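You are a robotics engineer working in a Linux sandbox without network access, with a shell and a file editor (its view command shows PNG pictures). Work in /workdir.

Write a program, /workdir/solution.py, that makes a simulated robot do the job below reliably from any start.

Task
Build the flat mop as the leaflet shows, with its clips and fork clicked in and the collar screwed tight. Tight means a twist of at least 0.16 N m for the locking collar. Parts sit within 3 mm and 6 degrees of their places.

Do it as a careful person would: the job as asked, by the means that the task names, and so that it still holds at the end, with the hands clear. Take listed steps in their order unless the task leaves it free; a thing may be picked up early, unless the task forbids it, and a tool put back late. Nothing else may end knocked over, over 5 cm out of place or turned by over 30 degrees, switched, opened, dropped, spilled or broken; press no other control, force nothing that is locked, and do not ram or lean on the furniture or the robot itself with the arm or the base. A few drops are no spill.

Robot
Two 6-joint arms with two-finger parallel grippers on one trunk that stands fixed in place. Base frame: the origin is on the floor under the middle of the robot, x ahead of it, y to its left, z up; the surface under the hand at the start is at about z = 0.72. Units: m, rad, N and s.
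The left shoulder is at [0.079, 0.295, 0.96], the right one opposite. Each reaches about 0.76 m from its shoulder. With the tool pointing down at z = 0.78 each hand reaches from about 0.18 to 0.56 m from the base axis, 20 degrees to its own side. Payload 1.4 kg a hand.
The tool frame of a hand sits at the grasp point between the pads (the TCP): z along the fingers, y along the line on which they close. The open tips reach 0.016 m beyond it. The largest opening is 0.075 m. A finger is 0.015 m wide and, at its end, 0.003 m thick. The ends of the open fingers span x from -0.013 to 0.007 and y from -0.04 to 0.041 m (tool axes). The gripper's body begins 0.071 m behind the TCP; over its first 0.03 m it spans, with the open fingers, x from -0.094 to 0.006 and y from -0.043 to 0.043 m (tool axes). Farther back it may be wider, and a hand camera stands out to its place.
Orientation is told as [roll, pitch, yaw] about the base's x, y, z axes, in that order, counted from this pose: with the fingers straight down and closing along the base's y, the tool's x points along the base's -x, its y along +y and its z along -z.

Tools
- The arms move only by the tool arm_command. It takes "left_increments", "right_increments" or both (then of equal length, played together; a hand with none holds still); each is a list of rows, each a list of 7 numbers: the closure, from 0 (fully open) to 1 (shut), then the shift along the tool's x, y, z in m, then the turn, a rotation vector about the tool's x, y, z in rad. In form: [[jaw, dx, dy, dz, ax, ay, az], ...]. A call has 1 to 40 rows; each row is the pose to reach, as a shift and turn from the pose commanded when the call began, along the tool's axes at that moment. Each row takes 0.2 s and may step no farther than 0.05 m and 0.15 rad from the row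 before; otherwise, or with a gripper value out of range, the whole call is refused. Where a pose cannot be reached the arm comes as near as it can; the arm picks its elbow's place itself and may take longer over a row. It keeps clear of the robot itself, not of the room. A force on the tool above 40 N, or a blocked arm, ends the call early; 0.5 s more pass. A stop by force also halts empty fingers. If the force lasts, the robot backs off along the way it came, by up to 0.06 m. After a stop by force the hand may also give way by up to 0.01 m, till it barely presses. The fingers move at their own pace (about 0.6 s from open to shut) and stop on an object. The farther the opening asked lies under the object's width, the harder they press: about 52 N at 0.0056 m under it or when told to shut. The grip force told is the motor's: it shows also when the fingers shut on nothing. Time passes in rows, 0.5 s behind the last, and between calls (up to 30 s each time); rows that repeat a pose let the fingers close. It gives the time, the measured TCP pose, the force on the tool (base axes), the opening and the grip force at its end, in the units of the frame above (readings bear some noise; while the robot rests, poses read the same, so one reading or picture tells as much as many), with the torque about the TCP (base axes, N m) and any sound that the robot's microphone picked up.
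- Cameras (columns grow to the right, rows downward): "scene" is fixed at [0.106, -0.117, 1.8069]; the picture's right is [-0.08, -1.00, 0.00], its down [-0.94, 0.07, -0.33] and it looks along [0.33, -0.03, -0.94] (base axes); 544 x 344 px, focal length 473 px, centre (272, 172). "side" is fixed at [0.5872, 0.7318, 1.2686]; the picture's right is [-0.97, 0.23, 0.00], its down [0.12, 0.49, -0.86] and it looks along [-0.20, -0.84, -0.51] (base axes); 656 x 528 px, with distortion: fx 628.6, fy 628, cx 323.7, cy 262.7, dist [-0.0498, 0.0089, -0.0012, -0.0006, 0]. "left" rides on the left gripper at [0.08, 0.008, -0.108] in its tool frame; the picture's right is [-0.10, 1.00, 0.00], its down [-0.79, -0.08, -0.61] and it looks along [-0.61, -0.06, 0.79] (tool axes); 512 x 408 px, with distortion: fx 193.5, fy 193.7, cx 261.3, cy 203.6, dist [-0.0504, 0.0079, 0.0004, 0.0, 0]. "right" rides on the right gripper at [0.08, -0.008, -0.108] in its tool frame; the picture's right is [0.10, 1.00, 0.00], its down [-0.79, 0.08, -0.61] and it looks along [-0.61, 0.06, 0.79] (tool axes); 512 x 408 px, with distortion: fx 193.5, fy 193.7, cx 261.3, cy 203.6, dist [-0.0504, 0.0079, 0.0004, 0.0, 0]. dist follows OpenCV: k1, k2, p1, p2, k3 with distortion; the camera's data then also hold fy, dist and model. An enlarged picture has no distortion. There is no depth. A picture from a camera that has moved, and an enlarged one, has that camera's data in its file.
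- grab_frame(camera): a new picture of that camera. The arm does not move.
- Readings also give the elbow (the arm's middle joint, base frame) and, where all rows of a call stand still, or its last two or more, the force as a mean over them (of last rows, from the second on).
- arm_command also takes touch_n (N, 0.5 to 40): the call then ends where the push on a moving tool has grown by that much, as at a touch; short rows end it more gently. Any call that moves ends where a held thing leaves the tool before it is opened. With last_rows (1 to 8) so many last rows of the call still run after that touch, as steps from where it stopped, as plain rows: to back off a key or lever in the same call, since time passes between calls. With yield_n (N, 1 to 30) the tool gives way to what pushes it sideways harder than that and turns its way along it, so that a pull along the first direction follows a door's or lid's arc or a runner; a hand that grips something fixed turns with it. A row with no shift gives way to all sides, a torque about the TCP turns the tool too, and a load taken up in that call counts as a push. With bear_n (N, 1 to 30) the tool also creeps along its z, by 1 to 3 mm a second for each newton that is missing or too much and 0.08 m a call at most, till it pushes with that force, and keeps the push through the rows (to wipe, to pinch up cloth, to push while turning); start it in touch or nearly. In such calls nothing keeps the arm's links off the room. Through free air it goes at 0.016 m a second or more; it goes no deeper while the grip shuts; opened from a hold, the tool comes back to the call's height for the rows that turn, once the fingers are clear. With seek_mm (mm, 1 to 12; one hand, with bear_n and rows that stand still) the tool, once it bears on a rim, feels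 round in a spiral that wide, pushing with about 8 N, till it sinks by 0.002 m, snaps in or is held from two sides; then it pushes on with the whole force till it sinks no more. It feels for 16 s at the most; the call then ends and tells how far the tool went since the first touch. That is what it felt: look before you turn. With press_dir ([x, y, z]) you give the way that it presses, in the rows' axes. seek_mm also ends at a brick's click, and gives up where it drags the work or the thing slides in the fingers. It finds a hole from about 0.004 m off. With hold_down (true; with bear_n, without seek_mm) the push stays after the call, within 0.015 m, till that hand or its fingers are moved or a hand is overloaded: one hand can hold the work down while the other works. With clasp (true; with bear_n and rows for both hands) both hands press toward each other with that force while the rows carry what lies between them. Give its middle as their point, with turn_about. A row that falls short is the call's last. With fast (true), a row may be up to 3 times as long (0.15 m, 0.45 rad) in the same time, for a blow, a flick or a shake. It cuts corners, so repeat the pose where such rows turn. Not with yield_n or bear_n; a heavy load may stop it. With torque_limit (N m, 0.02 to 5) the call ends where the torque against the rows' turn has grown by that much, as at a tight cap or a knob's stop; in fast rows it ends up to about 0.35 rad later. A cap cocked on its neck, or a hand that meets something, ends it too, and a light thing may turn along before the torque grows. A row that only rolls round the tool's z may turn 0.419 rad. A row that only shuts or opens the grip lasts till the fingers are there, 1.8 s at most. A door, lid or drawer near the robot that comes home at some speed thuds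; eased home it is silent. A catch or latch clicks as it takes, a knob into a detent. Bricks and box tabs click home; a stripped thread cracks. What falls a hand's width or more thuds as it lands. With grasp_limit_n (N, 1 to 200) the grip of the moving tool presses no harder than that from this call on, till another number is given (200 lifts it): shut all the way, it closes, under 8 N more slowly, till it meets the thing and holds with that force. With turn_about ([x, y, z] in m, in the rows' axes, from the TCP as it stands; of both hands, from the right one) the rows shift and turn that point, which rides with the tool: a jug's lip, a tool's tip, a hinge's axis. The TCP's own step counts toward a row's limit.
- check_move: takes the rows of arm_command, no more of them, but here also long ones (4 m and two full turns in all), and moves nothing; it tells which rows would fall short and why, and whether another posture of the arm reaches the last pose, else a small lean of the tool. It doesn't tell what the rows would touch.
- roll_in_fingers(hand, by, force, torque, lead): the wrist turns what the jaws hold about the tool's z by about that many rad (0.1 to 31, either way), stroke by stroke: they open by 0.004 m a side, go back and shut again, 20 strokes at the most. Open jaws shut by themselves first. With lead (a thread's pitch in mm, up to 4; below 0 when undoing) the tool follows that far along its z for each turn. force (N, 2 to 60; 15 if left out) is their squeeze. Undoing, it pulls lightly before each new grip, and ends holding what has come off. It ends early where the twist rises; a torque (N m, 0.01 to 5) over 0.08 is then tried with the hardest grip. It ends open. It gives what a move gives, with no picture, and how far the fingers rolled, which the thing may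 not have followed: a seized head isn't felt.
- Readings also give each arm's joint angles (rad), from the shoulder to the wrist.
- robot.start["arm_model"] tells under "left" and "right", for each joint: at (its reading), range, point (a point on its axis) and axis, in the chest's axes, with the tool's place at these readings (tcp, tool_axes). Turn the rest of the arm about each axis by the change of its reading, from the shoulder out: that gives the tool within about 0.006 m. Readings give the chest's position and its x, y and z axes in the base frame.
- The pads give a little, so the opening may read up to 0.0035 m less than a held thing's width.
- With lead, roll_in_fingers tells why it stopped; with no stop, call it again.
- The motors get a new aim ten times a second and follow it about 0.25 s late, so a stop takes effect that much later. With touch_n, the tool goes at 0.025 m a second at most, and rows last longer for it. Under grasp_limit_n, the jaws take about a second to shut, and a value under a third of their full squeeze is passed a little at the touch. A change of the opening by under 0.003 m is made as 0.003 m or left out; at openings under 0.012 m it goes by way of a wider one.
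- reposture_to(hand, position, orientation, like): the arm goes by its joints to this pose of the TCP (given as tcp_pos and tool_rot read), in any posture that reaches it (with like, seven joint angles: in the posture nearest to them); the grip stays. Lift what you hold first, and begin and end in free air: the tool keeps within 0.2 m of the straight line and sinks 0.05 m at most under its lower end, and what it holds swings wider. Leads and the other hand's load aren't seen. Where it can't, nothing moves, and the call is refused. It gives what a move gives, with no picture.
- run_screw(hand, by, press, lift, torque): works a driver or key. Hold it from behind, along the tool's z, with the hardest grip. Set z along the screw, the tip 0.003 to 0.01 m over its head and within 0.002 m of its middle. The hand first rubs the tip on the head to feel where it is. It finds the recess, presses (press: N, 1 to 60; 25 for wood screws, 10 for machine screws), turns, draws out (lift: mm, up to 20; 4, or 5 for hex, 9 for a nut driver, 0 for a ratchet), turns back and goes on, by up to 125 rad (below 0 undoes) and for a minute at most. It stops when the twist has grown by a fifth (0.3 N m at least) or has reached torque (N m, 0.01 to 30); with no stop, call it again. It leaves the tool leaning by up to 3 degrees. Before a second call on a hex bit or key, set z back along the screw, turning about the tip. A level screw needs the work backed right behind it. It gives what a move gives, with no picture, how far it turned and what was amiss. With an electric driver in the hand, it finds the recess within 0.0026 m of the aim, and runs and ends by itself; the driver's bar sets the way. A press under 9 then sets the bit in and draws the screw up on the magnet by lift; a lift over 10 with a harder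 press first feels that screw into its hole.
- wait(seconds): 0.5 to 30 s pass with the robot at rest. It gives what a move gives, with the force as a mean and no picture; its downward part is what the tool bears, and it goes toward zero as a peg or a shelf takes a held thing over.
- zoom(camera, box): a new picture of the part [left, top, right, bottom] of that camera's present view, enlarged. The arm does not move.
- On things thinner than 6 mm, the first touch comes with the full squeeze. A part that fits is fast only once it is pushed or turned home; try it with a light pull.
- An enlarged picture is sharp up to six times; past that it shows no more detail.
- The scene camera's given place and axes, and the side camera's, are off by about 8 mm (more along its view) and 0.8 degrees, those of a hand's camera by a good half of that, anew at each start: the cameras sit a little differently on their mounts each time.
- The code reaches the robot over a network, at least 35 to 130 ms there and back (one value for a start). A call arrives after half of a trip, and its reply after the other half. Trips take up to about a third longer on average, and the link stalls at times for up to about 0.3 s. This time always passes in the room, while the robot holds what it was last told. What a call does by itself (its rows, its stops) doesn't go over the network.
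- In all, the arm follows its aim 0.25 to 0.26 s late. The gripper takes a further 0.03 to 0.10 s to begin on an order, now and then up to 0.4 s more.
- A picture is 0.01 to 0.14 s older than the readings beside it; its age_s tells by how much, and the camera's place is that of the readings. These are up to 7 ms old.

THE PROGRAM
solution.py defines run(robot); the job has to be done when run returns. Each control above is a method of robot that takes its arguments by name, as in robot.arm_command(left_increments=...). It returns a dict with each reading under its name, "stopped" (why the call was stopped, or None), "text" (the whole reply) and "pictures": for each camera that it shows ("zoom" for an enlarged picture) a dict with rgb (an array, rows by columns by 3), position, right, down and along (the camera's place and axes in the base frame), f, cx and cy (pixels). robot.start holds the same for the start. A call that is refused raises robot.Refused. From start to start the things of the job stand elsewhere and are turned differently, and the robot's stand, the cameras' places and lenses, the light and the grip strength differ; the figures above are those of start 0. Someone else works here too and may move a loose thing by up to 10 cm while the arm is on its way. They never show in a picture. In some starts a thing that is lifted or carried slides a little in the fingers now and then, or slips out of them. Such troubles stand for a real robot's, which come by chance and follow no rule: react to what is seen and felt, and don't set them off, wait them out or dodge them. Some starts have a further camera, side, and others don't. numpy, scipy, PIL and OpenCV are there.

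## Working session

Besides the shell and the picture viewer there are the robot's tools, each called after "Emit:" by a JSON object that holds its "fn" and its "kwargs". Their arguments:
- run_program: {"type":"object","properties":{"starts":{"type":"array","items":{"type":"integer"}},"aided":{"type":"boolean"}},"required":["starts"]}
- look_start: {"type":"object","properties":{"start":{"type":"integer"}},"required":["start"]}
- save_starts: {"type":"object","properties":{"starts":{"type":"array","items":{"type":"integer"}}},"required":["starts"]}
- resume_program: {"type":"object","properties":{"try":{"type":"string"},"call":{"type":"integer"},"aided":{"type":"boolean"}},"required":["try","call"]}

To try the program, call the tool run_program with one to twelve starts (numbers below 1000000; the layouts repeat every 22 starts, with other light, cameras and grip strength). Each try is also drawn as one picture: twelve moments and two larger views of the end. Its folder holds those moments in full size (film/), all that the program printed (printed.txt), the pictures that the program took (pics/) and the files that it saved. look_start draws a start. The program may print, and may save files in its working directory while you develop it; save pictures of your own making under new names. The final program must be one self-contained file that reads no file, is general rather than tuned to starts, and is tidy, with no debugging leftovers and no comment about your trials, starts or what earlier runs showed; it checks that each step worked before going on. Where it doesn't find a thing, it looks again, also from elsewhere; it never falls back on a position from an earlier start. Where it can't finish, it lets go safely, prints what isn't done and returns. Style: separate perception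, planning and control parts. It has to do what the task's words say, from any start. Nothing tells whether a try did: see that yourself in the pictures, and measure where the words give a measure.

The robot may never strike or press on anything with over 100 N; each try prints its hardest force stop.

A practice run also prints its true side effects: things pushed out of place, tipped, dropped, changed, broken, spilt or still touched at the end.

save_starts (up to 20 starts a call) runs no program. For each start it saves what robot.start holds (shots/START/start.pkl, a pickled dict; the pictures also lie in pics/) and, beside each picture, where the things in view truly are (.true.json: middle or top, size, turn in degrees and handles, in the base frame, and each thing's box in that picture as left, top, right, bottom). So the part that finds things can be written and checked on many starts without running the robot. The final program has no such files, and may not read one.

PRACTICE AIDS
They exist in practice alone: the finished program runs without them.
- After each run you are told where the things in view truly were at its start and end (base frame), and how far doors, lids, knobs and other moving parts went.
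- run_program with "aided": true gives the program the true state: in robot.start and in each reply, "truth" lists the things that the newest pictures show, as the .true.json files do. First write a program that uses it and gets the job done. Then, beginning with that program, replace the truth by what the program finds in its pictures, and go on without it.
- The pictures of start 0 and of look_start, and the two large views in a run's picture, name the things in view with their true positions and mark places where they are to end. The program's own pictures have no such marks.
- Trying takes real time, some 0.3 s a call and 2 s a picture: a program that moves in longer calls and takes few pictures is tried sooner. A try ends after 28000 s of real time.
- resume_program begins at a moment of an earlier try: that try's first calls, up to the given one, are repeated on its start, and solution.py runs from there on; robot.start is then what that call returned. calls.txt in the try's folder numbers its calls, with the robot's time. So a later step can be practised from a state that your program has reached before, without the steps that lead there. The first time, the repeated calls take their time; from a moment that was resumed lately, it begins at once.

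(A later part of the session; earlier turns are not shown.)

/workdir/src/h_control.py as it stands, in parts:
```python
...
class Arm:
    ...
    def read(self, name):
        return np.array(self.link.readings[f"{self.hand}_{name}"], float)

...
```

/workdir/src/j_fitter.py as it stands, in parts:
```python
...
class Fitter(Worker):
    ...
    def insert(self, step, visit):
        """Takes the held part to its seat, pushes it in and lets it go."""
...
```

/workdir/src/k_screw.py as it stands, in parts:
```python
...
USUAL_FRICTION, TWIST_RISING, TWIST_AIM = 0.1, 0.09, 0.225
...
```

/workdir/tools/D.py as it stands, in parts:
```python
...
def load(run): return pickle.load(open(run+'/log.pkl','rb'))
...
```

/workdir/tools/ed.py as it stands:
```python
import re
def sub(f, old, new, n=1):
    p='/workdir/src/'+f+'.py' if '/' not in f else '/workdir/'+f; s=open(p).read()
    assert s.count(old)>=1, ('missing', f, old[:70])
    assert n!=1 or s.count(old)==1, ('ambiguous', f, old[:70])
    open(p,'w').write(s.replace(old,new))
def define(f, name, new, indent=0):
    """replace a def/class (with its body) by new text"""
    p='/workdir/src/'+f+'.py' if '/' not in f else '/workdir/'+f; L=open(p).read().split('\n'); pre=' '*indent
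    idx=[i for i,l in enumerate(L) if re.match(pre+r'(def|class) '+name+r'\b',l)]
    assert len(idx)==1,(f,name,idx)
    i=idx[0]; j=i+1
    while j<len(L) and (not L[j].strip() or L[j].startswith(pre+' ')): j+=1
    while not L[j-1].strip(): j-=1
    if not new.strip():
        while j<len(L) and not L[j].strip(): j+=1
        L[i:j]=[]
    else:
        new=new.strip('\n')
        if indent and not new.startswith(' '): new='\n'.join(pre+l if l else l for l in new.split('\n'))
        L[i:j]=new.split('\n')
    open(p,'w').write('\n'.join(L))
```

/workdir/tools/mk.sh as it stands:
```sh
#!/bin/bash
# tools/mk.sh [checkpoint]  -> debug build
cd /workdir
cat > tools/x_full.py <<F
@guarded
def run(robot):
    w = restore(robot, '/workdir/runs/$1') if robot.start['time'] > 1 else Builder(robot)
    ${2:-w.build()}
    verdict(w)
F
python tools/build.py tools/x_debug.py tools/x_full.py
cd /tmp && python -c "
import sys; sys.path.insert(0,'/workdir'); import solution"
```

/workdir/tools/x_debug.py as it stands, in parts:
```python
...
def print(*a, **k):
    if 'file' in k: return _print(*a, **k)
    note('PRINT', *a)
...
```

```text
truly, parts that move: brown card box right lid wing turns from 90 (shut) to 0 (open) degrees: 0 at the start, 0 to 0 on the way, 0 at the end; brown card box lid flap turns from 90 (shut) to 0 (open) degrees: 0 at the start, 0 to 0 on the way, 0 at the end; brown card box lid turns from 90 (shut) to 0 (open) degrees: 0 at the start, 0 to 0 on the way, 0 at the end; brown card box left lid wing turns from 90 (shut) to 0 (open) degrees: 0 at the start, 0 to 0 on the way, 0 at the end; brown card box right back ear turns from 90 (shut) to 0 (open) degrees: 0 at the start, 0 to 0 on the way, 0 at the end; brown card box back wall turns from 90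 (shut) to 0 (open) degrees: -0 at the start, -0 to -0 on the way, -0 at the end; brown card box left back ear turns from 90 (shut) to 0 (open) degrees: 0 at the start, 0 to 0 on the way, 0 at the end
The clip has clicked in.
The clip has clicked in.
The clip has clicked in.
The clip has clicked in.
The fork has clicked in.
The socket is on.
Trouble: the pin is not where it was.
The socket is on.
The pin is on.
The tube is on.
The collar is on.
The collar has taken a twist of 0.24 N m.
Done.

start 123: the program ran to its end; ended at 1430 s after 892 calls; force stops 0; side effects: none; picture: runs/080_start123/film.png
truly, at the start (base frame, m): mop plate middle [0.402, -0.19, 0.729], turned -93.0 degrees; handle socket middle [0.576, -0.238, 0.759], turned 36.0 degrees; pivot pin middle [0.584, -0.079, 0.728], turned 1.0 degrees; handle tube middle [0.488, -0.466, 0.834], turned -112.0 degrees; cloth clip middle [0.488, 0.098, 0.73], turned -113.0 degrees; cloth clip middle [0.498, 0.015, 0.73], turned 145.0 degrees; cloth clip middle [0.465, 0.154, 0.73], turned -157.0 degrees; cloth clip middle [0.411, -0.009, 0.73], turned 130.0 degrees; swivel fork middle [0.291, 0.109, 0.736], turned -96.0 degrees; locking collar middle [0.46, -0.382, 0.733], turned -95.0 degrees; brown card box right lid wing middle [0.432, 0.321, 0.721], turned to 0.0 degrees (shut 90.0, open 0.0); brown card box lid flap middle [0.533, 0.225, 0.721], turned to 0.0 degrees (shut 90.0, open 0.0); handle stand middle [0.488, -0.466, 0.745], turned -112.0 degrees
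truly, at the end (base frame, m): mop plate middle [0.394, -0.191, 0.729], turned -93.0 degrees; handle socket middle [0.394, -0.191, 0.783], turned 85.0 degrees; pivot pin middle [0.394, -0.202, 0.762], turned -92.0 degrees; handle tube middle [0.394, -0.191, 0.888], turned 142.0 degrees; cloth clip middle [0.367, -0.285, 0.739], turned -45.0 degrees; cloth clip middle [0.422, -0.097, 0.739], turned 146.0 degrees; cloth clip middle [0.376, -0.095, 0.739], turned 60.0 degrees; cloth clip middle [0.413, -0.287, 0.739], turned 88.0 degrees; swivel fork middle [0.394, -0.191, 0.751], turned 88.0 degrees; locking collar middle [0.394, -0.191, 0.817], turned -155.0 degrees; brown card box right back ear middle [0.422, 0.428, 0.721], turned to 0.0 degrees (shut 90.0, open 0.0); brown card box right lid wing middle [0.432, 0.321, 0.721], turned to 0.0 degrees (shut 90.0, open 0.0); brown card box right side middle [0.422, 0.537, 0.721], turned to 0.0 degrees (shut 90.0, open 0.0); handle stand middle [0.489, -0.467, 0.745], turned -113.0 degrees; brown card box lid middle [0.533, 0.324, 0.721], turned to 0.0 degrees (shut 90.0, open 0.0); brown card box back wall middle [0.533, 0.428, 0.721], turned to -0.0 degrees (shut 90.0, open 0.0)
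truly, parts that move: brown card box right lid wing turns from 90 (shut) to 0 (open) degrees: 0 at the start, 0 to 0 on the way, 0 at the end; brown card box lid flap turns from 90 (shut) to 0 (open) degrees: 0 at the start, 0 to 0 on the way, 0 at the end; brown card box right back ear turns from 90 (shut) to 0 (open) degrees: 0 at the start, 0 to 0 on the way, 0 at the end; brown card box right side turns from 90 (shut) to 0 (open) degrees: 0 at the start, 0 to 0 on the way, 0 at the end; brown card box lid turns from 90 (shut) to 0 (open) degrees: 0 at the start, 0 to 0 on the way, 0 at the end; brown card box back wall turns from 90 (shut) to 0 (open) degrees: -0 at the start, -0 to -0 on the way, -0 at the end; brown card box left lid wing turns from 90 (shut) to 0 (open) degrees: 0 at the start, 0 to 0 on the way, 0 at the end
The clip has clicked in.
The clip has clicked in.
The clip has clicked in.
The clip has clicked in.
The fork has clicked in.
The socket is on.
The pin is on.
The tube is on.
The collar is on.
The collar has taken a twist of 0.24 N m.
Done.

start 172: the program ran to its end; ended at 1436 s after 879 calls; force stops 0; side effects: none; picture: runs/080_start172/film.png
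truly, at the start (base frame, m): mop plate middle [0.385, -0.099, 0.729], turned -82.0 degrees; handle socket middle [0.444, 0.133, 0.759], turned 97.0 degrees; pivot pin middle [0.336, 0.262, 0.728], turned -135.0 degrees; handle tube middle [0.523, -0.193, 0.834], turned -111.0 degrees; cloth clip middle [0.641, 0.209, 0.73], turned 152.0 degrees; cloth clip middle [0.56, 0.081, 0.73], turned -29.0 degrees; cloth clip middle [0.536, 0.243, 0.73], turned -160.0 degrees; cloth clip middle [0.37, 0.42, 0.73], turned -66.0 degrees; swivel fork middle [0.341, 0.116, 0.736], turned 115.0 degrees; locking collar middle [0.626, -0.009, 0.733], turned 86.0 degrees; handle stand middle [0.523, -0.193, 0.745], turned -111.0 degrees; brown card box lid flap middle [0.533, 0.475, 0.721], turned to 0.0 degrees (shut 90.0, open 0.0); brown card box right lid wing middle [0.432, 0.571, 0.721], turned to 0.0 degrees (shut 90.0, open 0.0)
truly, at the end (base frame, m): mop plate middle [0.384, -0.1, 0.729], turned -83.0 degrees; handle socket middle [0.384, -0.1, 0.783], turned 95.0 degrees; pivot pin middle [0.382, -0.089, 0.762], turned 98.0 degrees; handle tube middle [0.384, -0.099, 0.888], turned -92.0 degrees; cloth clip middle [0.372, -0.197, 0.739], turned 103.0 degrees; cloth clip middle [0.396, -0.003, 0.739], turned -111.0 degrees; cloth clip middle [0.35, -0.008, 0.739], turned 22.0 degrees; cloth clip middle [0.417, -0.191, 0.739], turned -101.0 degrees; swivel fork middle [0.384, -0.1, 0.751], turned 98.0 degrees; locking collar middle [0.384, -0.1, 0.817], turned 28.0 degrees; brown card box right lid wing middle [0.432, 0.571, 0.721], turned to 0.0 degrees (shut 90.0, open 0.0); handle stand middle [0.519, -0.191, 0.745], turned -111.0 degrees; brown card box lid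 flap middle [0.533, 0.475, 0.721], turned to 0.0 degrees (shut 90.0, open 0.0)
truly, parts that move: brown card box lid flap turns from 90 (shut) to 0 (open) degrees: 0 at the start, 0 to 0 on the way, 0 at the end; brown card box right lid wing turns from 90 (shut) to 0 (open) degrees: 0 at the start, 0 to 0 on the way, 0 at the end; brown card box lid turns from 90 (shut) to 0 (open) degrees: 0 at the start, 0 to 0 on the way, 0 at the end; brown card box left lid wing turns from 90 (shut) to 0 (open) degrees: 0 at the start, 0 to 0 on the way, 0 at the end; brown card box back wall turns from 90 (shut) to 0 (open) degrees: -0 at the start, -0 to -0 on the way, -0 at the end; brown card box right back ear turns from 90 (shut) to 0 (open) degrees: 0 at the start, 0 to 0 on the way, 0 at the end
The clip has clicked in.
The clip has clicked in.
The clip has clicked in.
The clip has clicked in.
The fork has clicked in.
The socket is on.
The pin is on.
The tube is on.
The collar is on.
The collar has taken a twist of 0.23 N m.
Done.
```

```bash
cd /workdir; awk '{printf "%s %s %.1f %s; ", $1, $2, $2-p, ($4=="zoom"?"Z":"a"); p=$2}' runs/080_start115/calls.txt | tr ';' '\n' | sed -n 835,959p | tr '\n' ';'; echo
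```

```text
 835 1358.1 1.5 a; 836 1359.8 1.7 a; 837 1361.2 1.4 a; 838 1362.6 1.4 a; 839 1363.9 1.3 a; 840 1365.3 1.4 a; 841 1366.7 1.4 a; 842 1368.0 1.3 a; 843 1369.4 1.4 a; 844 1370.8 1.4 a; 845 1372.1 1.3 a; 846 1373.5 1.4 a; 847 1374.8 1.3 a; 848 1376.2 1.4 a; 849 1377.6 1.4 a; 850 1378.9 1.3 a; 851 1380.3 1.4 a; 852 1381.7 1.4 a; 853 1383.0 1.3 a; 854 1384.4 1.4 a; 855 1385.8 1.4 a; 856 1387.1 1.3 a; 857 1388.5 1.4 a; 858 1389.8 1.3 a; 859 1391.2 1.4 a; 860 1392.6 1.4 a; 861 1393.9 1.3 a; 862 1395.3 1.4 a; 863 1396.7 1.4 a; 864 1398.0 1.3 a; 865 1399.4 1.4 a; 866 1401.0 1.6 a; 867 1401.9 0.9 a; 868 1407.6 5.7 a; 869 1409.8 2.2 a; 870 1409.8 0.0 Z; 871 1412.2 2.4 a; 872 1413.2 1.0 a; 873 1415.0 1.8 a; 874 1416.3 1.3 a; 875 1417.7 1.4 a; 876 1419.0 1.3 a; 877 1420.4 1.4 a; 878 1421.8 1.4 a; 879 1423.1 1.3 a; 880 1425.0 1.9 a; 881 1427.2 2.2 a; 882 1429.1 1.9 a; 883 1430.9 1.8 a; 884 1432.7 1.8 a; 885 1435.8 3.1 a; 886 1437.2 1.4 a; 887 1438.2 1.0 a; 888 1440.1 1.9 a; 889 1442.7 2.6 a; 890 1447.6 4.9 a; 891 1447.7 0.1 Z; 892 1448.0 0.3 Z; 893 1449.4 1.4 a; 894 1454.9 5.5 a; 895 1457.0 2.1 a; 896 1457.1 0.1 Z; 897 1459.5 2.4 a; 898 1461.7 2.2 a; 899 1463.8 2.1 a; 900 1466.0 2.2 a; 901 1467.0 1.0 a; 902 1469.2 2.2 a; 903 1471.3 2.1 a; 904 1473.7 2.4 a; 905 1474.6 0.9 a; 906 1476.4 1.8 a; 907 1494.3 17.9 a; 908 1494.3 0.0 Z; 909 1494.7 0.4 Z; 910 1496.2 1.5 a; 911 1501.9 5.7 a; 912 1505.0 3.1 a; 913 1507.4 2.4 a; 914 1507.5 0.1 Z; 915 1509.8 2.3 a; 916 1512.0 2.2 a; 917 1513.4 1.4 a; 918 1513.4 0.0 Z; 919 1515.1 1.7 a; 920 1515.1 0.0 Z; 921 1516.7 1.6 a; 922 1516.7 0.0 Z; 923 1518.3 1.6 a; 924 1518.3 0.0 Z; 925 1519.9 1.6 a; 926 1520.0 0.1 Z; 927 1521.6 1.6 a; 928 1521.6 0.0 Z; 929 1523.2 1.6 a; 930 1523.2 0.0 Z; 931 1525.0 1.8 a; 932 1526.8 1.8 a; 933 1526.8 0.0 Z; 934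 1527.1 0.3 Z; 935 1528.4 1.3 a; 936 1530.2 1.8 a; 937 1532.4 2.2 a; 938 1532.4 0.0 Z; 939 1534.8 2.4 a; 940 1537.0 2.2 a; 941 1539.7 2.7 a; 942 1541.1 1.4 a; 943 1542.5 1.4 a; 944 1544.2 1.7 a; 945 1544.3 0.1 Z; 946 1544.6 0.3 Z; 947 1545.8 1.2 a; 948 1547.2 1.4 a; 949 1549.4 2.2 a; 950 1549.5 0.1 Z; 951 1551.8 2.3 a; 952 1554.0 2.2 a; 953 1556.8 2.8 a; 954 1558.1 1.3 a; 955 1559.5 1.4 a; 956 1561.3 1.8 a; 957 1561.3 0.0 Z; 958 1561.6 0.3 Z; 959 1568.5 6.9 a;
```

View /workdir/runs/080_start115/film.png

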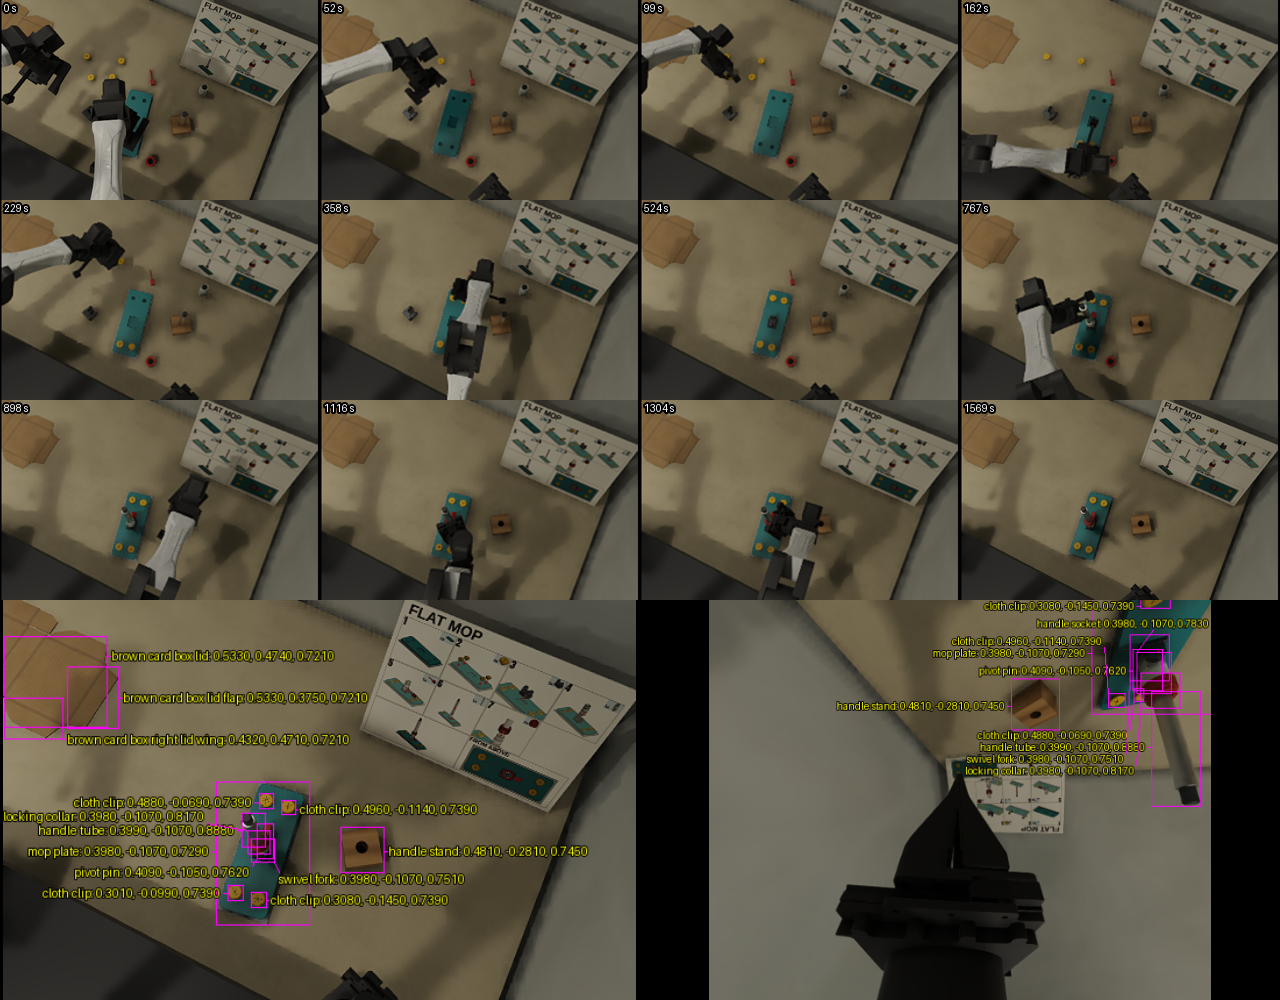

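```bash
cd /workdir && cat > /tmp/c.py <<'E'
import re,glob,numpy as np
rows=[]
for f in sorted(glob.glob('/workdir/runs/0[5-7]*/log.txt')):
    L=open(f).read()
    if 'twist of' not in L: continue
    L=L[:L.index('twist of')]
    strokes=[];last=99
    for m in re.finditer(r'\]   t ([\d.]+) (-?[\d.]+) tw (-?[\d.]+).*?(?:co (-?[\d.]+) so (-?[\d.]+))?(?: fo.*)?$',L,re.M):
        at=float(m[1])
        if at<=last: strokes.append([])
        last=at; strokes[-1].append((at,float(m[2]),float(m[3]),(float(m[4])-float(m[5])) if m[4] else np.nan))
    if len(strokes)<2: continue
    a,b=np.array(strokes[-2]),np.array(strokes[-1])
    if b[-1,0]<4.5:
        print(f.split('/')[-2], 'prev',np.round(a[-4:,2]*100).astype(int),'| last',np.round(b[:,2]*100).astype(int),'ang',(np.r_[a[-1,3],b[:,3]]-a[-1,3]+180)%360-180)
    rows.append(b[-1,0])
print(len(rows))
E
python /tmp/c.py
```

```text
054_start39 prev [ 0 -1 -2  1] | last [ 0  2 11 11 15 16 19 15 18 22 20 25 23] ang [  0.   0.  -2.  -3.  -5.  -7.  -9. -11. -13. -14. -16. -18. -20. -22.]
054_start40 prev [ 0 -3 -1  7] | last [ 2  7 10 13 17 19 17 27 23] ang [  0.   0.  -1.  -2.  -4.  -6.  -8. -10. -12. -14.]
054_start41 prev [11 10 15 15] | last [ 0 23 22 27] ang [ 0.  0. -1. -3. -5.]
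060_start45 prev [17 17 18 20] | last [18 23 28] ang [ 0.  0. -2. -4.]
060_start47 prev [-1  1  3 10] | last [ 8 11 16 20 17 19 27 30] ang [  0.   0.  -1.  -3.  -4.  -7.  -8. -11. -12.]
060_start50 prev [13 12 16 18] | last [ 2 20 26 24] ang [ 0.  1.  0. -1. -3.]
060_start51 prev [ 1  7  6 20] | last [11 19 23 28] ang [ 0.  1. -1. -3. -5.]
061_start54 prev [2 0 0 4] | last [ 5  8 14 10 15 17 22 19 21 25 20 29] ang [  0.   1.   0.  -2.  -4.  -6.  -7.  -9. -11. -13. -15. -17. -19.]
061_start55 prev [-2 -1  4  2] | last [ 1  2  8 12 16 21 19 21 22 25] ang [  0.   0.  -1.  -3.  -8. -11. -12. -14. -15. -17. -18.]
061_start56 prev [20 14 14 15] | last [14 19 17 22 23 25] ang [ 0.  0. -1. -2. -4. -6. -8.]
061_start58 prev [-2  3  4  4] | last [ 6 16 14 13 17 19 17 28 28] ang [  0.  -1.  -2.  -4.  -6.  -8. -10. -12. -13. -16.]
061_start59 prev [-2  0 -3  7] | last [ 4 10 11  9 17 16 20 23 22 26] ang [  0.   0.  -1.  -2.  -4.  -6.  -7. -10. -12. -14. -15.]
061_start62 prev [ 1  0 -1  7] | last [ 5 14 17 21 18 21 24 18 27] ang [  0.   0.  -2.  -4.  -5.  -7.  -9. -11. -12. -13.]
061_start63 prev [16 16 18 21] | last [-1 12 21 15 24 22 25] ang [ 0.  0.  1. -1. -1. -1. -2. -3.]
062_start66 prev [11  6  8 13] | last [13 16 18 25 24] ang [ 0. -1. -2. -5. -6. -8.]
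062_start67 prev [ 2  1  6 10] | last [ 5 13 16 20 21 23 29] ang [  0.   0.  -2.  -4.  -6.  -8. -10. -12.]
062_start68 prev [-3  2  2 13] | last [ 0 12 13 18 16 20 26 24] ang [  0.  -1.  -2.  -4.  -5.  -8. -10. -11. -14.]
062_start69 prev [2 1 7 8] | last [-6 -2 12 12 15 21 18 24 27] ang [  0.   1.   0.  -1.  -3.  -5.  -7.  -9. -10. -12.]
062_start72 prev [-2  2  5 14] | last [ 0 18 17  6 24 19 22 29] ang [  0.  -1.  -1.  -3.  -4.  -5.  -7.  -8. -10.]
062_start75 prev [15 18 22 22] | last [21 27 27] ang [ 0. -1. -3. -5.]
063_start77 prev [0 0 1 1] | last [ 9 12 13 15 12 15 22 21 26] ang [  0.  -1.  -3.  -4.  -6.  -7.  -9. -11. -13. -15.]
063_start78 prev [14 21 20 25] | last [18 24 31] ang [ 0.  0. -2. -4.]
063_start80 prev [-2  1 -1  7] | last [-2  9 12 13 16 17 19 19 25 22 22] ang [  0.  -1.  -2.  -4.  -6.  -8.  -9. -10. -12. -14. -16. -18.]
063_start81 prev [ 0  4  5 10] | last [ 4  8 15 15 20 22 21 24] ang [  0.   0.  -2.  -4.  -6.  -8. -10. -12. -13.]
063_start83 prev [-1 -1  1  6] | last [-2  3  6 17 19 21 18 19 23 26] ang [  0.   1.   1.  -1.  -7.  -8. -10. -12. -14. -15. -17.]
063_start84 prev [2 0 1 1] | last [ 4  3 11  7 13 15 16 17 20 18 19 22 28] ang [  0.  -1.  -2.  -4.  -6.  -7.  -9. -11. -13. -15. -16. -18. -20. -22.]
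063_start85 prev [13 18 15 19] | last [18 26 26] ang [ 0. -1. -2. -4.]
066_start92 prev [19 16 22 25] | last [ 1 23 23 25] ang [ 0.  0. -1. -2. -5.]
069_start21 prev [12  8 15 19] | last [ 8 19 24 32] ang [ 0.  0. -2. -3. -5.]
069_start67 prev [ 9 11 14 14] | last [ 2 14 19 21 21 27] ang [ 0. -1. -1. -3. -5. -7. -9.]
069_start72 prev [ 1 -3 -1  8] | last [ 6 12 17 17 22 23 25] ang [  0.  -1.  -2.  -4.  -5.  -7.  -9. -11.]
069_start78 prev [16 15 16 24] | last [12 22 26 25] ang [ 0.  0. -1. -3. -5.]
069_start83 prev [12 15 18 19] | last [18 24 26] ang [ 0.  0. -2. -4.]
077_start106 prev [-2  0  2 10] | last [ 4 11 18 19 23 24 23] ang [  0.   0.   0.  -3.  -4.  -7.  -8. -10.]
077_start128 prev [ 4  3  7 14] | last [-8  9 21 21 25 23] ang [ 0.  1.  0. -1. -2. -4. -6.]
077_start150 prev [-3  4  5  6] | last [ 6 12 13 17  5 19 22 20 27] ang [  0.  -1.  -2.  -3.  -5.  -6.  -8. -10. -12. -13.]
58
```

```bash
cd /workdir && cat > /tmp/c.py <<'E'
import re,glob,numpy as np,pickle
out=[]
for f in sorted(glob.glob('/workdir/runs/0[5-7]*/log.txt')):
    L=open(f).read()
    if 'twist of' not in L or 'CHECKPOINT screw' not in L: continue
    L=L[:L.index('twist of')]
    strokes=[];last=99
    for m in re.finditer(r'\]   t ([\d.]+) (-?[\d.]+) tw (-?[\d.]+).*?(?:co (-?[\d.]+) so (-?[\d.]+))?(?: fo.*)?$',L,re.M):
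        at=float(m[1])
        if at<=last: strokes.append([])
        last=at; strokes[-1].append((at,float(m[2]),float(m[3]),(float(m[4])-float(m[5])) if m[4] else np.nan))
    if len(strokes)<2: continue
    S=[np.array(s) for s in strokes]; A=np.vstack(S); ok=np.isfinite(A[:,3])
    if ok.mean()<0.9: continue
    ang=np.full(len(A),np.nan); ang[ok]=-np.degrees(np.unwrap(np.radians(A[ok,3]))); ang-=np.nanmin(ang[:3])
    k=0
    for s in S: s[:,3]=ang[k:k+len(s)]; k+=len(s)
    out.append((f.split('/')[-2],S))
pickle.dump(out,open('/tmp/strokes.pkl','wb'))
print(' '.join('%s:%.0f(%.0f,%.0f)'%(n[-6:].lstrip('_start'),S[-1][-1,3],S[-1][-1,0],100*S[-2][-3:,2].mean()) for n,S in out))
E
python /tmp/c.py
```

```text
35:1076(13,1) 37:1074(5,-0) 38:1076(14,-2) 39:1075(4,-1) 40:1073(3,1) 41:1073(1,13) 45:1075(1,18) 46:1074(5,-1) 47:1072(3,5) 48:1072(5,1) 49:1078(7,1) 50:1074(1,16) 51:1072(1,11) 52:1073(14,-3) 53:1074(9,-2) 54:1074(4,1) 55:1074(4,2) 56:1075(2,14) 57:1074(13,-0) 58:1076(3,3) 59:1073(3,2) 60:1073(19,-1) 61:1071(12,-1) 62:1074(3,2) 63:1074(2,18) 66:1072(2,9) 67:1073(2,6) 68:1074(3,6) 69:1076(3,5) 70:1077(6,0) 71:1073(13,1) 72:1074(3,7) 73:1074(14,-0) 74:1073(13,-1) 75:1076(1,21) 76:1074(13,-0) 77:1073(3,1) 78:1075(1,22) 79:1070(12,3) 80:1074(4,2) 81:1073(3,6) 82:1076(14,-0) 83:1075(4,2) 84:1074(4,0) 85:1073(1,17) 92:1078(1,21) 95:1074(15,0) 21:1073(1,14) 29:1073(15,0) 61:1074(11,2) 65:1076(13,0) 67:1074(2,13) 72:1070(2,1) 78:1076(1,18) 83:1073(1,17) 106:1073(2,4) 128:1071(2,8) 150:1072(3,5)
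```

```bash
cd /workdir && cat > /tmp/d.py <<'E'
import pickle,numpy as np
D=pickle.load(open('/tmp/strokes.pkl','rb'))
def sim(S,aim,end):
    for s in S:
        tw=[0.0]
        for r in s:
            tw.append(r[2])
            if np.mean(tw[-3:])>=aim: return r[3]
        if np.mean(tw[-3:])>=end: return s[-1,3]
    return S[-1][-1,3]
for aim,end in ((0.225,0.225),(0.215,0.215),(0.21,0.21),(0.2,0.2),(0.215,0.19),(0.215,0.18),(0.21,0.19),(0.21,0.18),(0.21,0.17)):
    a=np.array([sim(S,aim,end) for n,S in D])-1050
    print(aim,end,'mean %.1f sd %.2f'%(np.nanmean(a),np.nanstd(a)),np.sort(a)[:5],np.sort(a)[-5:])
# true twist vs reading
x=np.vstack([np.vstack(S) for n,S in D]); x=x[x[:,0]>0.9]
for lo in range(1044,1080,3):
    k=(x[:,3]>=lo)&(x[:,3]<lo+3)
    if k.any(): print(lo-1050+1,k.sum(),'%.3f %.3f'%(x[k,2].mean(),x[k,2].std()))
print([(n[-3:],round(S[-2][-3:,2].mean(),2),S[-2][-1,3]-1050,S[-1][-1,3]-1050) for n,S in D if S[-2][-3:,2].mean()>0.12])
E
python /tmp/d.py
```

```text
0.225 0.225 mean 23.9 sd 1.67 [20. 20. 21. 21. 22.] [26. 26. 27. 28. 28.]
0.215 0.215 mean 23.2 sd 1.82 [19. 20. 20. 20. 21.] [26. 26. 26. 26. 28.]
0.21 0.21 mean 22.6 sd 1.82 [18. 19. 19. 20. 20.] [25. 26. 26. 26. 26.]
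0.2 0.2 mean 21.8 sd 1.65 [18. 18. 18. 19. 19.] [24. 24. 24. 25. 25.]
0.215 0.19 mean 23.0 sd 1.68 [19. 20. 20. 20. 21.] [26. 26. 26. 26. 26.]
0.215 0.18 mean 22.8 sd 1.66 [19. 20. 20. 20. 21.] [26. 26. 26. 26. 26.]
0.21 0.19 mean 22.5 sd 1.77 [18. 19. 19. 20. 20.] [25. 25. 26. 26. 26.]
0.21 0.18 mean 22.3 sd 1.69 [18. 19. 19. 20. 20.] [25. 25. 25. 26. 26.]
0.21 0.17 mean 22.2 sd 1.79 [18. 19. 19. 19. 19.] [25. 25. 25. 26. 26.]
-5 26 0.000 0.016
-2 32 0.004 0.026
1 28 -0.003 0.027
4 34 0.029 0.023
7 32 0.059 0.033
10 50 0.091 0.037
13 64 0.139 0.030
16 87 0.165 0.030
19 89 0.198 0.032
22 92 0.231 0.035
25 41 0.261 0.021
28 3 0.278 0.021
[('t41', np.float64(0.13), np.float64(18.0), np.float64(23.0)), ('t45', np.float64(0.18), np.float64(21.000000000000227), np.float64(25.000000000000227)), ('t50', np.float64(0.16), np.float64(21.0), np.float64(24.0)), ('t56', np.float64(0.14), np.float64(17.0), np.float64(25.0)), ('t63', np.float64(0.18), np.float64(21.0), np.float64(24.0)), ('t75', np.float64(0.21), np.float64(21.0), np.float64(26.0)), ('t78', np.float64(0.22), np.float64(21.0), np.float64(25.0)), ('t85', np.float64(0.17), np.float64(19.0), np.float64(23.0)), ('t92', np.float64(0.21), np.float64(23.0), np.float64(28.0)), ('t21', np.float64(0.14), np.float64(18.0), np.float64(23.0)), ('t67', np.float64(0.13), np.float64(15.0), np.float64(24.0)), ('t78', np.float64(0.18), np.float64(21.000000000000227), np.float64(26.000000000000227)), ('t83', np.float64(0.17), np.float64(19.0), np.float64(23.0))]
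```

```bash
cd /workdir && python - <<'E'
import sys; sys.path.insert(0,'tools')
from ed import sub
sub('k_screw','USUAL_FRICTION, TWIST_RISING, TWIST_AIM = 0.1, 0.09, 0.225','USUAL_FRICTION, TWIST_RISING, TWIST_ENOUGH, TWIST_AIM = 0.1, 0.09, 0.185, 0.215')
sub('k_screw','''            popped = link.latched < latched
            twist, enough = (max(twists[-3:]), 2 * TWIST_RISING) if popped else (np.mean(twists[-3:]), TWIST_AIM)
''','''            twist = max(twists[-3:]) if link.latched < latched else np.mean(twists[-3:])
''')
sub('k_screw','return twist if twist >= enough else None','return twist if twist >= TWIST_ENOUGH else None')
E
sed -n 45,100p src/k_screw.py; tools/mk.sh
```

```text
        self.arm.follow([self.arm.posture(tool) for tool in (*tools[::-4], tools[0])])

    def stroke(self):
        """Grips the collar, turns it as far as the hand can and lets it go; gives its twist if it has got tight."""
        arm, link, tools = self.arm, self.worker.link, self.sight()
        self.approach.settle(tools[0], 0.8 * MM)
        centre, marks = apply(tools[0], PADS), np.arange(len(tools))
        aims = np.array([q + lead + give(arm.hand, q, centre, -SCREW_PRESS * Z)
                         for q, lead in zip(map(arm.posture, tools), self.leads)])
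        friction = np.mean(self.friction or [np.full(len(marks), USUAL_FRICTION)], axis=0)
        friction = np.convolve(np.pad(friction, 2, "edge"), np.ones(5) / 5, "valid")
        torques, twists, at = [], [0.0], 0.0
        try:
            arm.open_to(0)
            if abs(arm.width + 1.5 * MM - COLLAR_WIDTH) > 3 * MM:
                raise Trouble("the fingers missed the collar")
            self.refasten()
            arm.follow([aims[0]], 0.3)
            latched = link.latched
            while at < marks[-1] - 0.01 and np.mean(twists[-3:]) < TWIST_AIM and link.latched >= latched:
                at = min(at + (1 / 3 if max(twists[-2:]) > TWIST_RISING or at < 0.9 else 1), marks[-1])
                arm.play([forward(arm.hand, [np.interp(at, marks, column) for column in aims.T])] * 4)
                arm.lead = self.leads[round(at)]
                lever = np.cross(arm.tool[:3, 3] - centre, arm.read("wrist_force"))
                torques.append((at, arm.read("torque")[2] + lever[2]))
                twists.append(torques[-1][1] - np.interp(at, marks, friction))
                _turned(self, at, torques[-1][1], twists[-1], centre)
            twist = max(twists[-3:]) if link.latched < latched else np.mean(twists[-3:])
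            self.refasten()
        finally:
            arm.relax()
            arm.open_to(COLLAR_WIDTH + FINGER_GAP)
        if not self.friction or max(np.convolve(twists, np.ones(3) / 3)) < TWIST_RISING:
            self.friction.append(np.interp(marks, *np.transpose(torques)))
        self.turn_back(tools[:int(at) + 1])
        return twist if twist >= TWIST_ENOUGH else None

    def refasten(self):
        """If the fork has been heard to come loose, presses it back in through the gripped collar."""
        if not self.worker.link.latched:
            self.arm.relax()
            self.worker.bear(self.arm, PADS, (8, 14, 18, 22))

    def run(self):
        """Turns the collar till it is tight."""
        self.rehearse()
        try:
            for _ in range(int(MOST_TURNS * 60 / (len(self.orbit) - 1)) + 1):
                twist = self.stroke()
                if twist:
                    print(f"The collar has taken a twist of {twist:.2f} N m.")
                    return
            raise Trouble("the collar does not get tight")
        finally:
            self.arm.slide(self.arm.tool @ shift(-0.045 * Z), 0.006)
```

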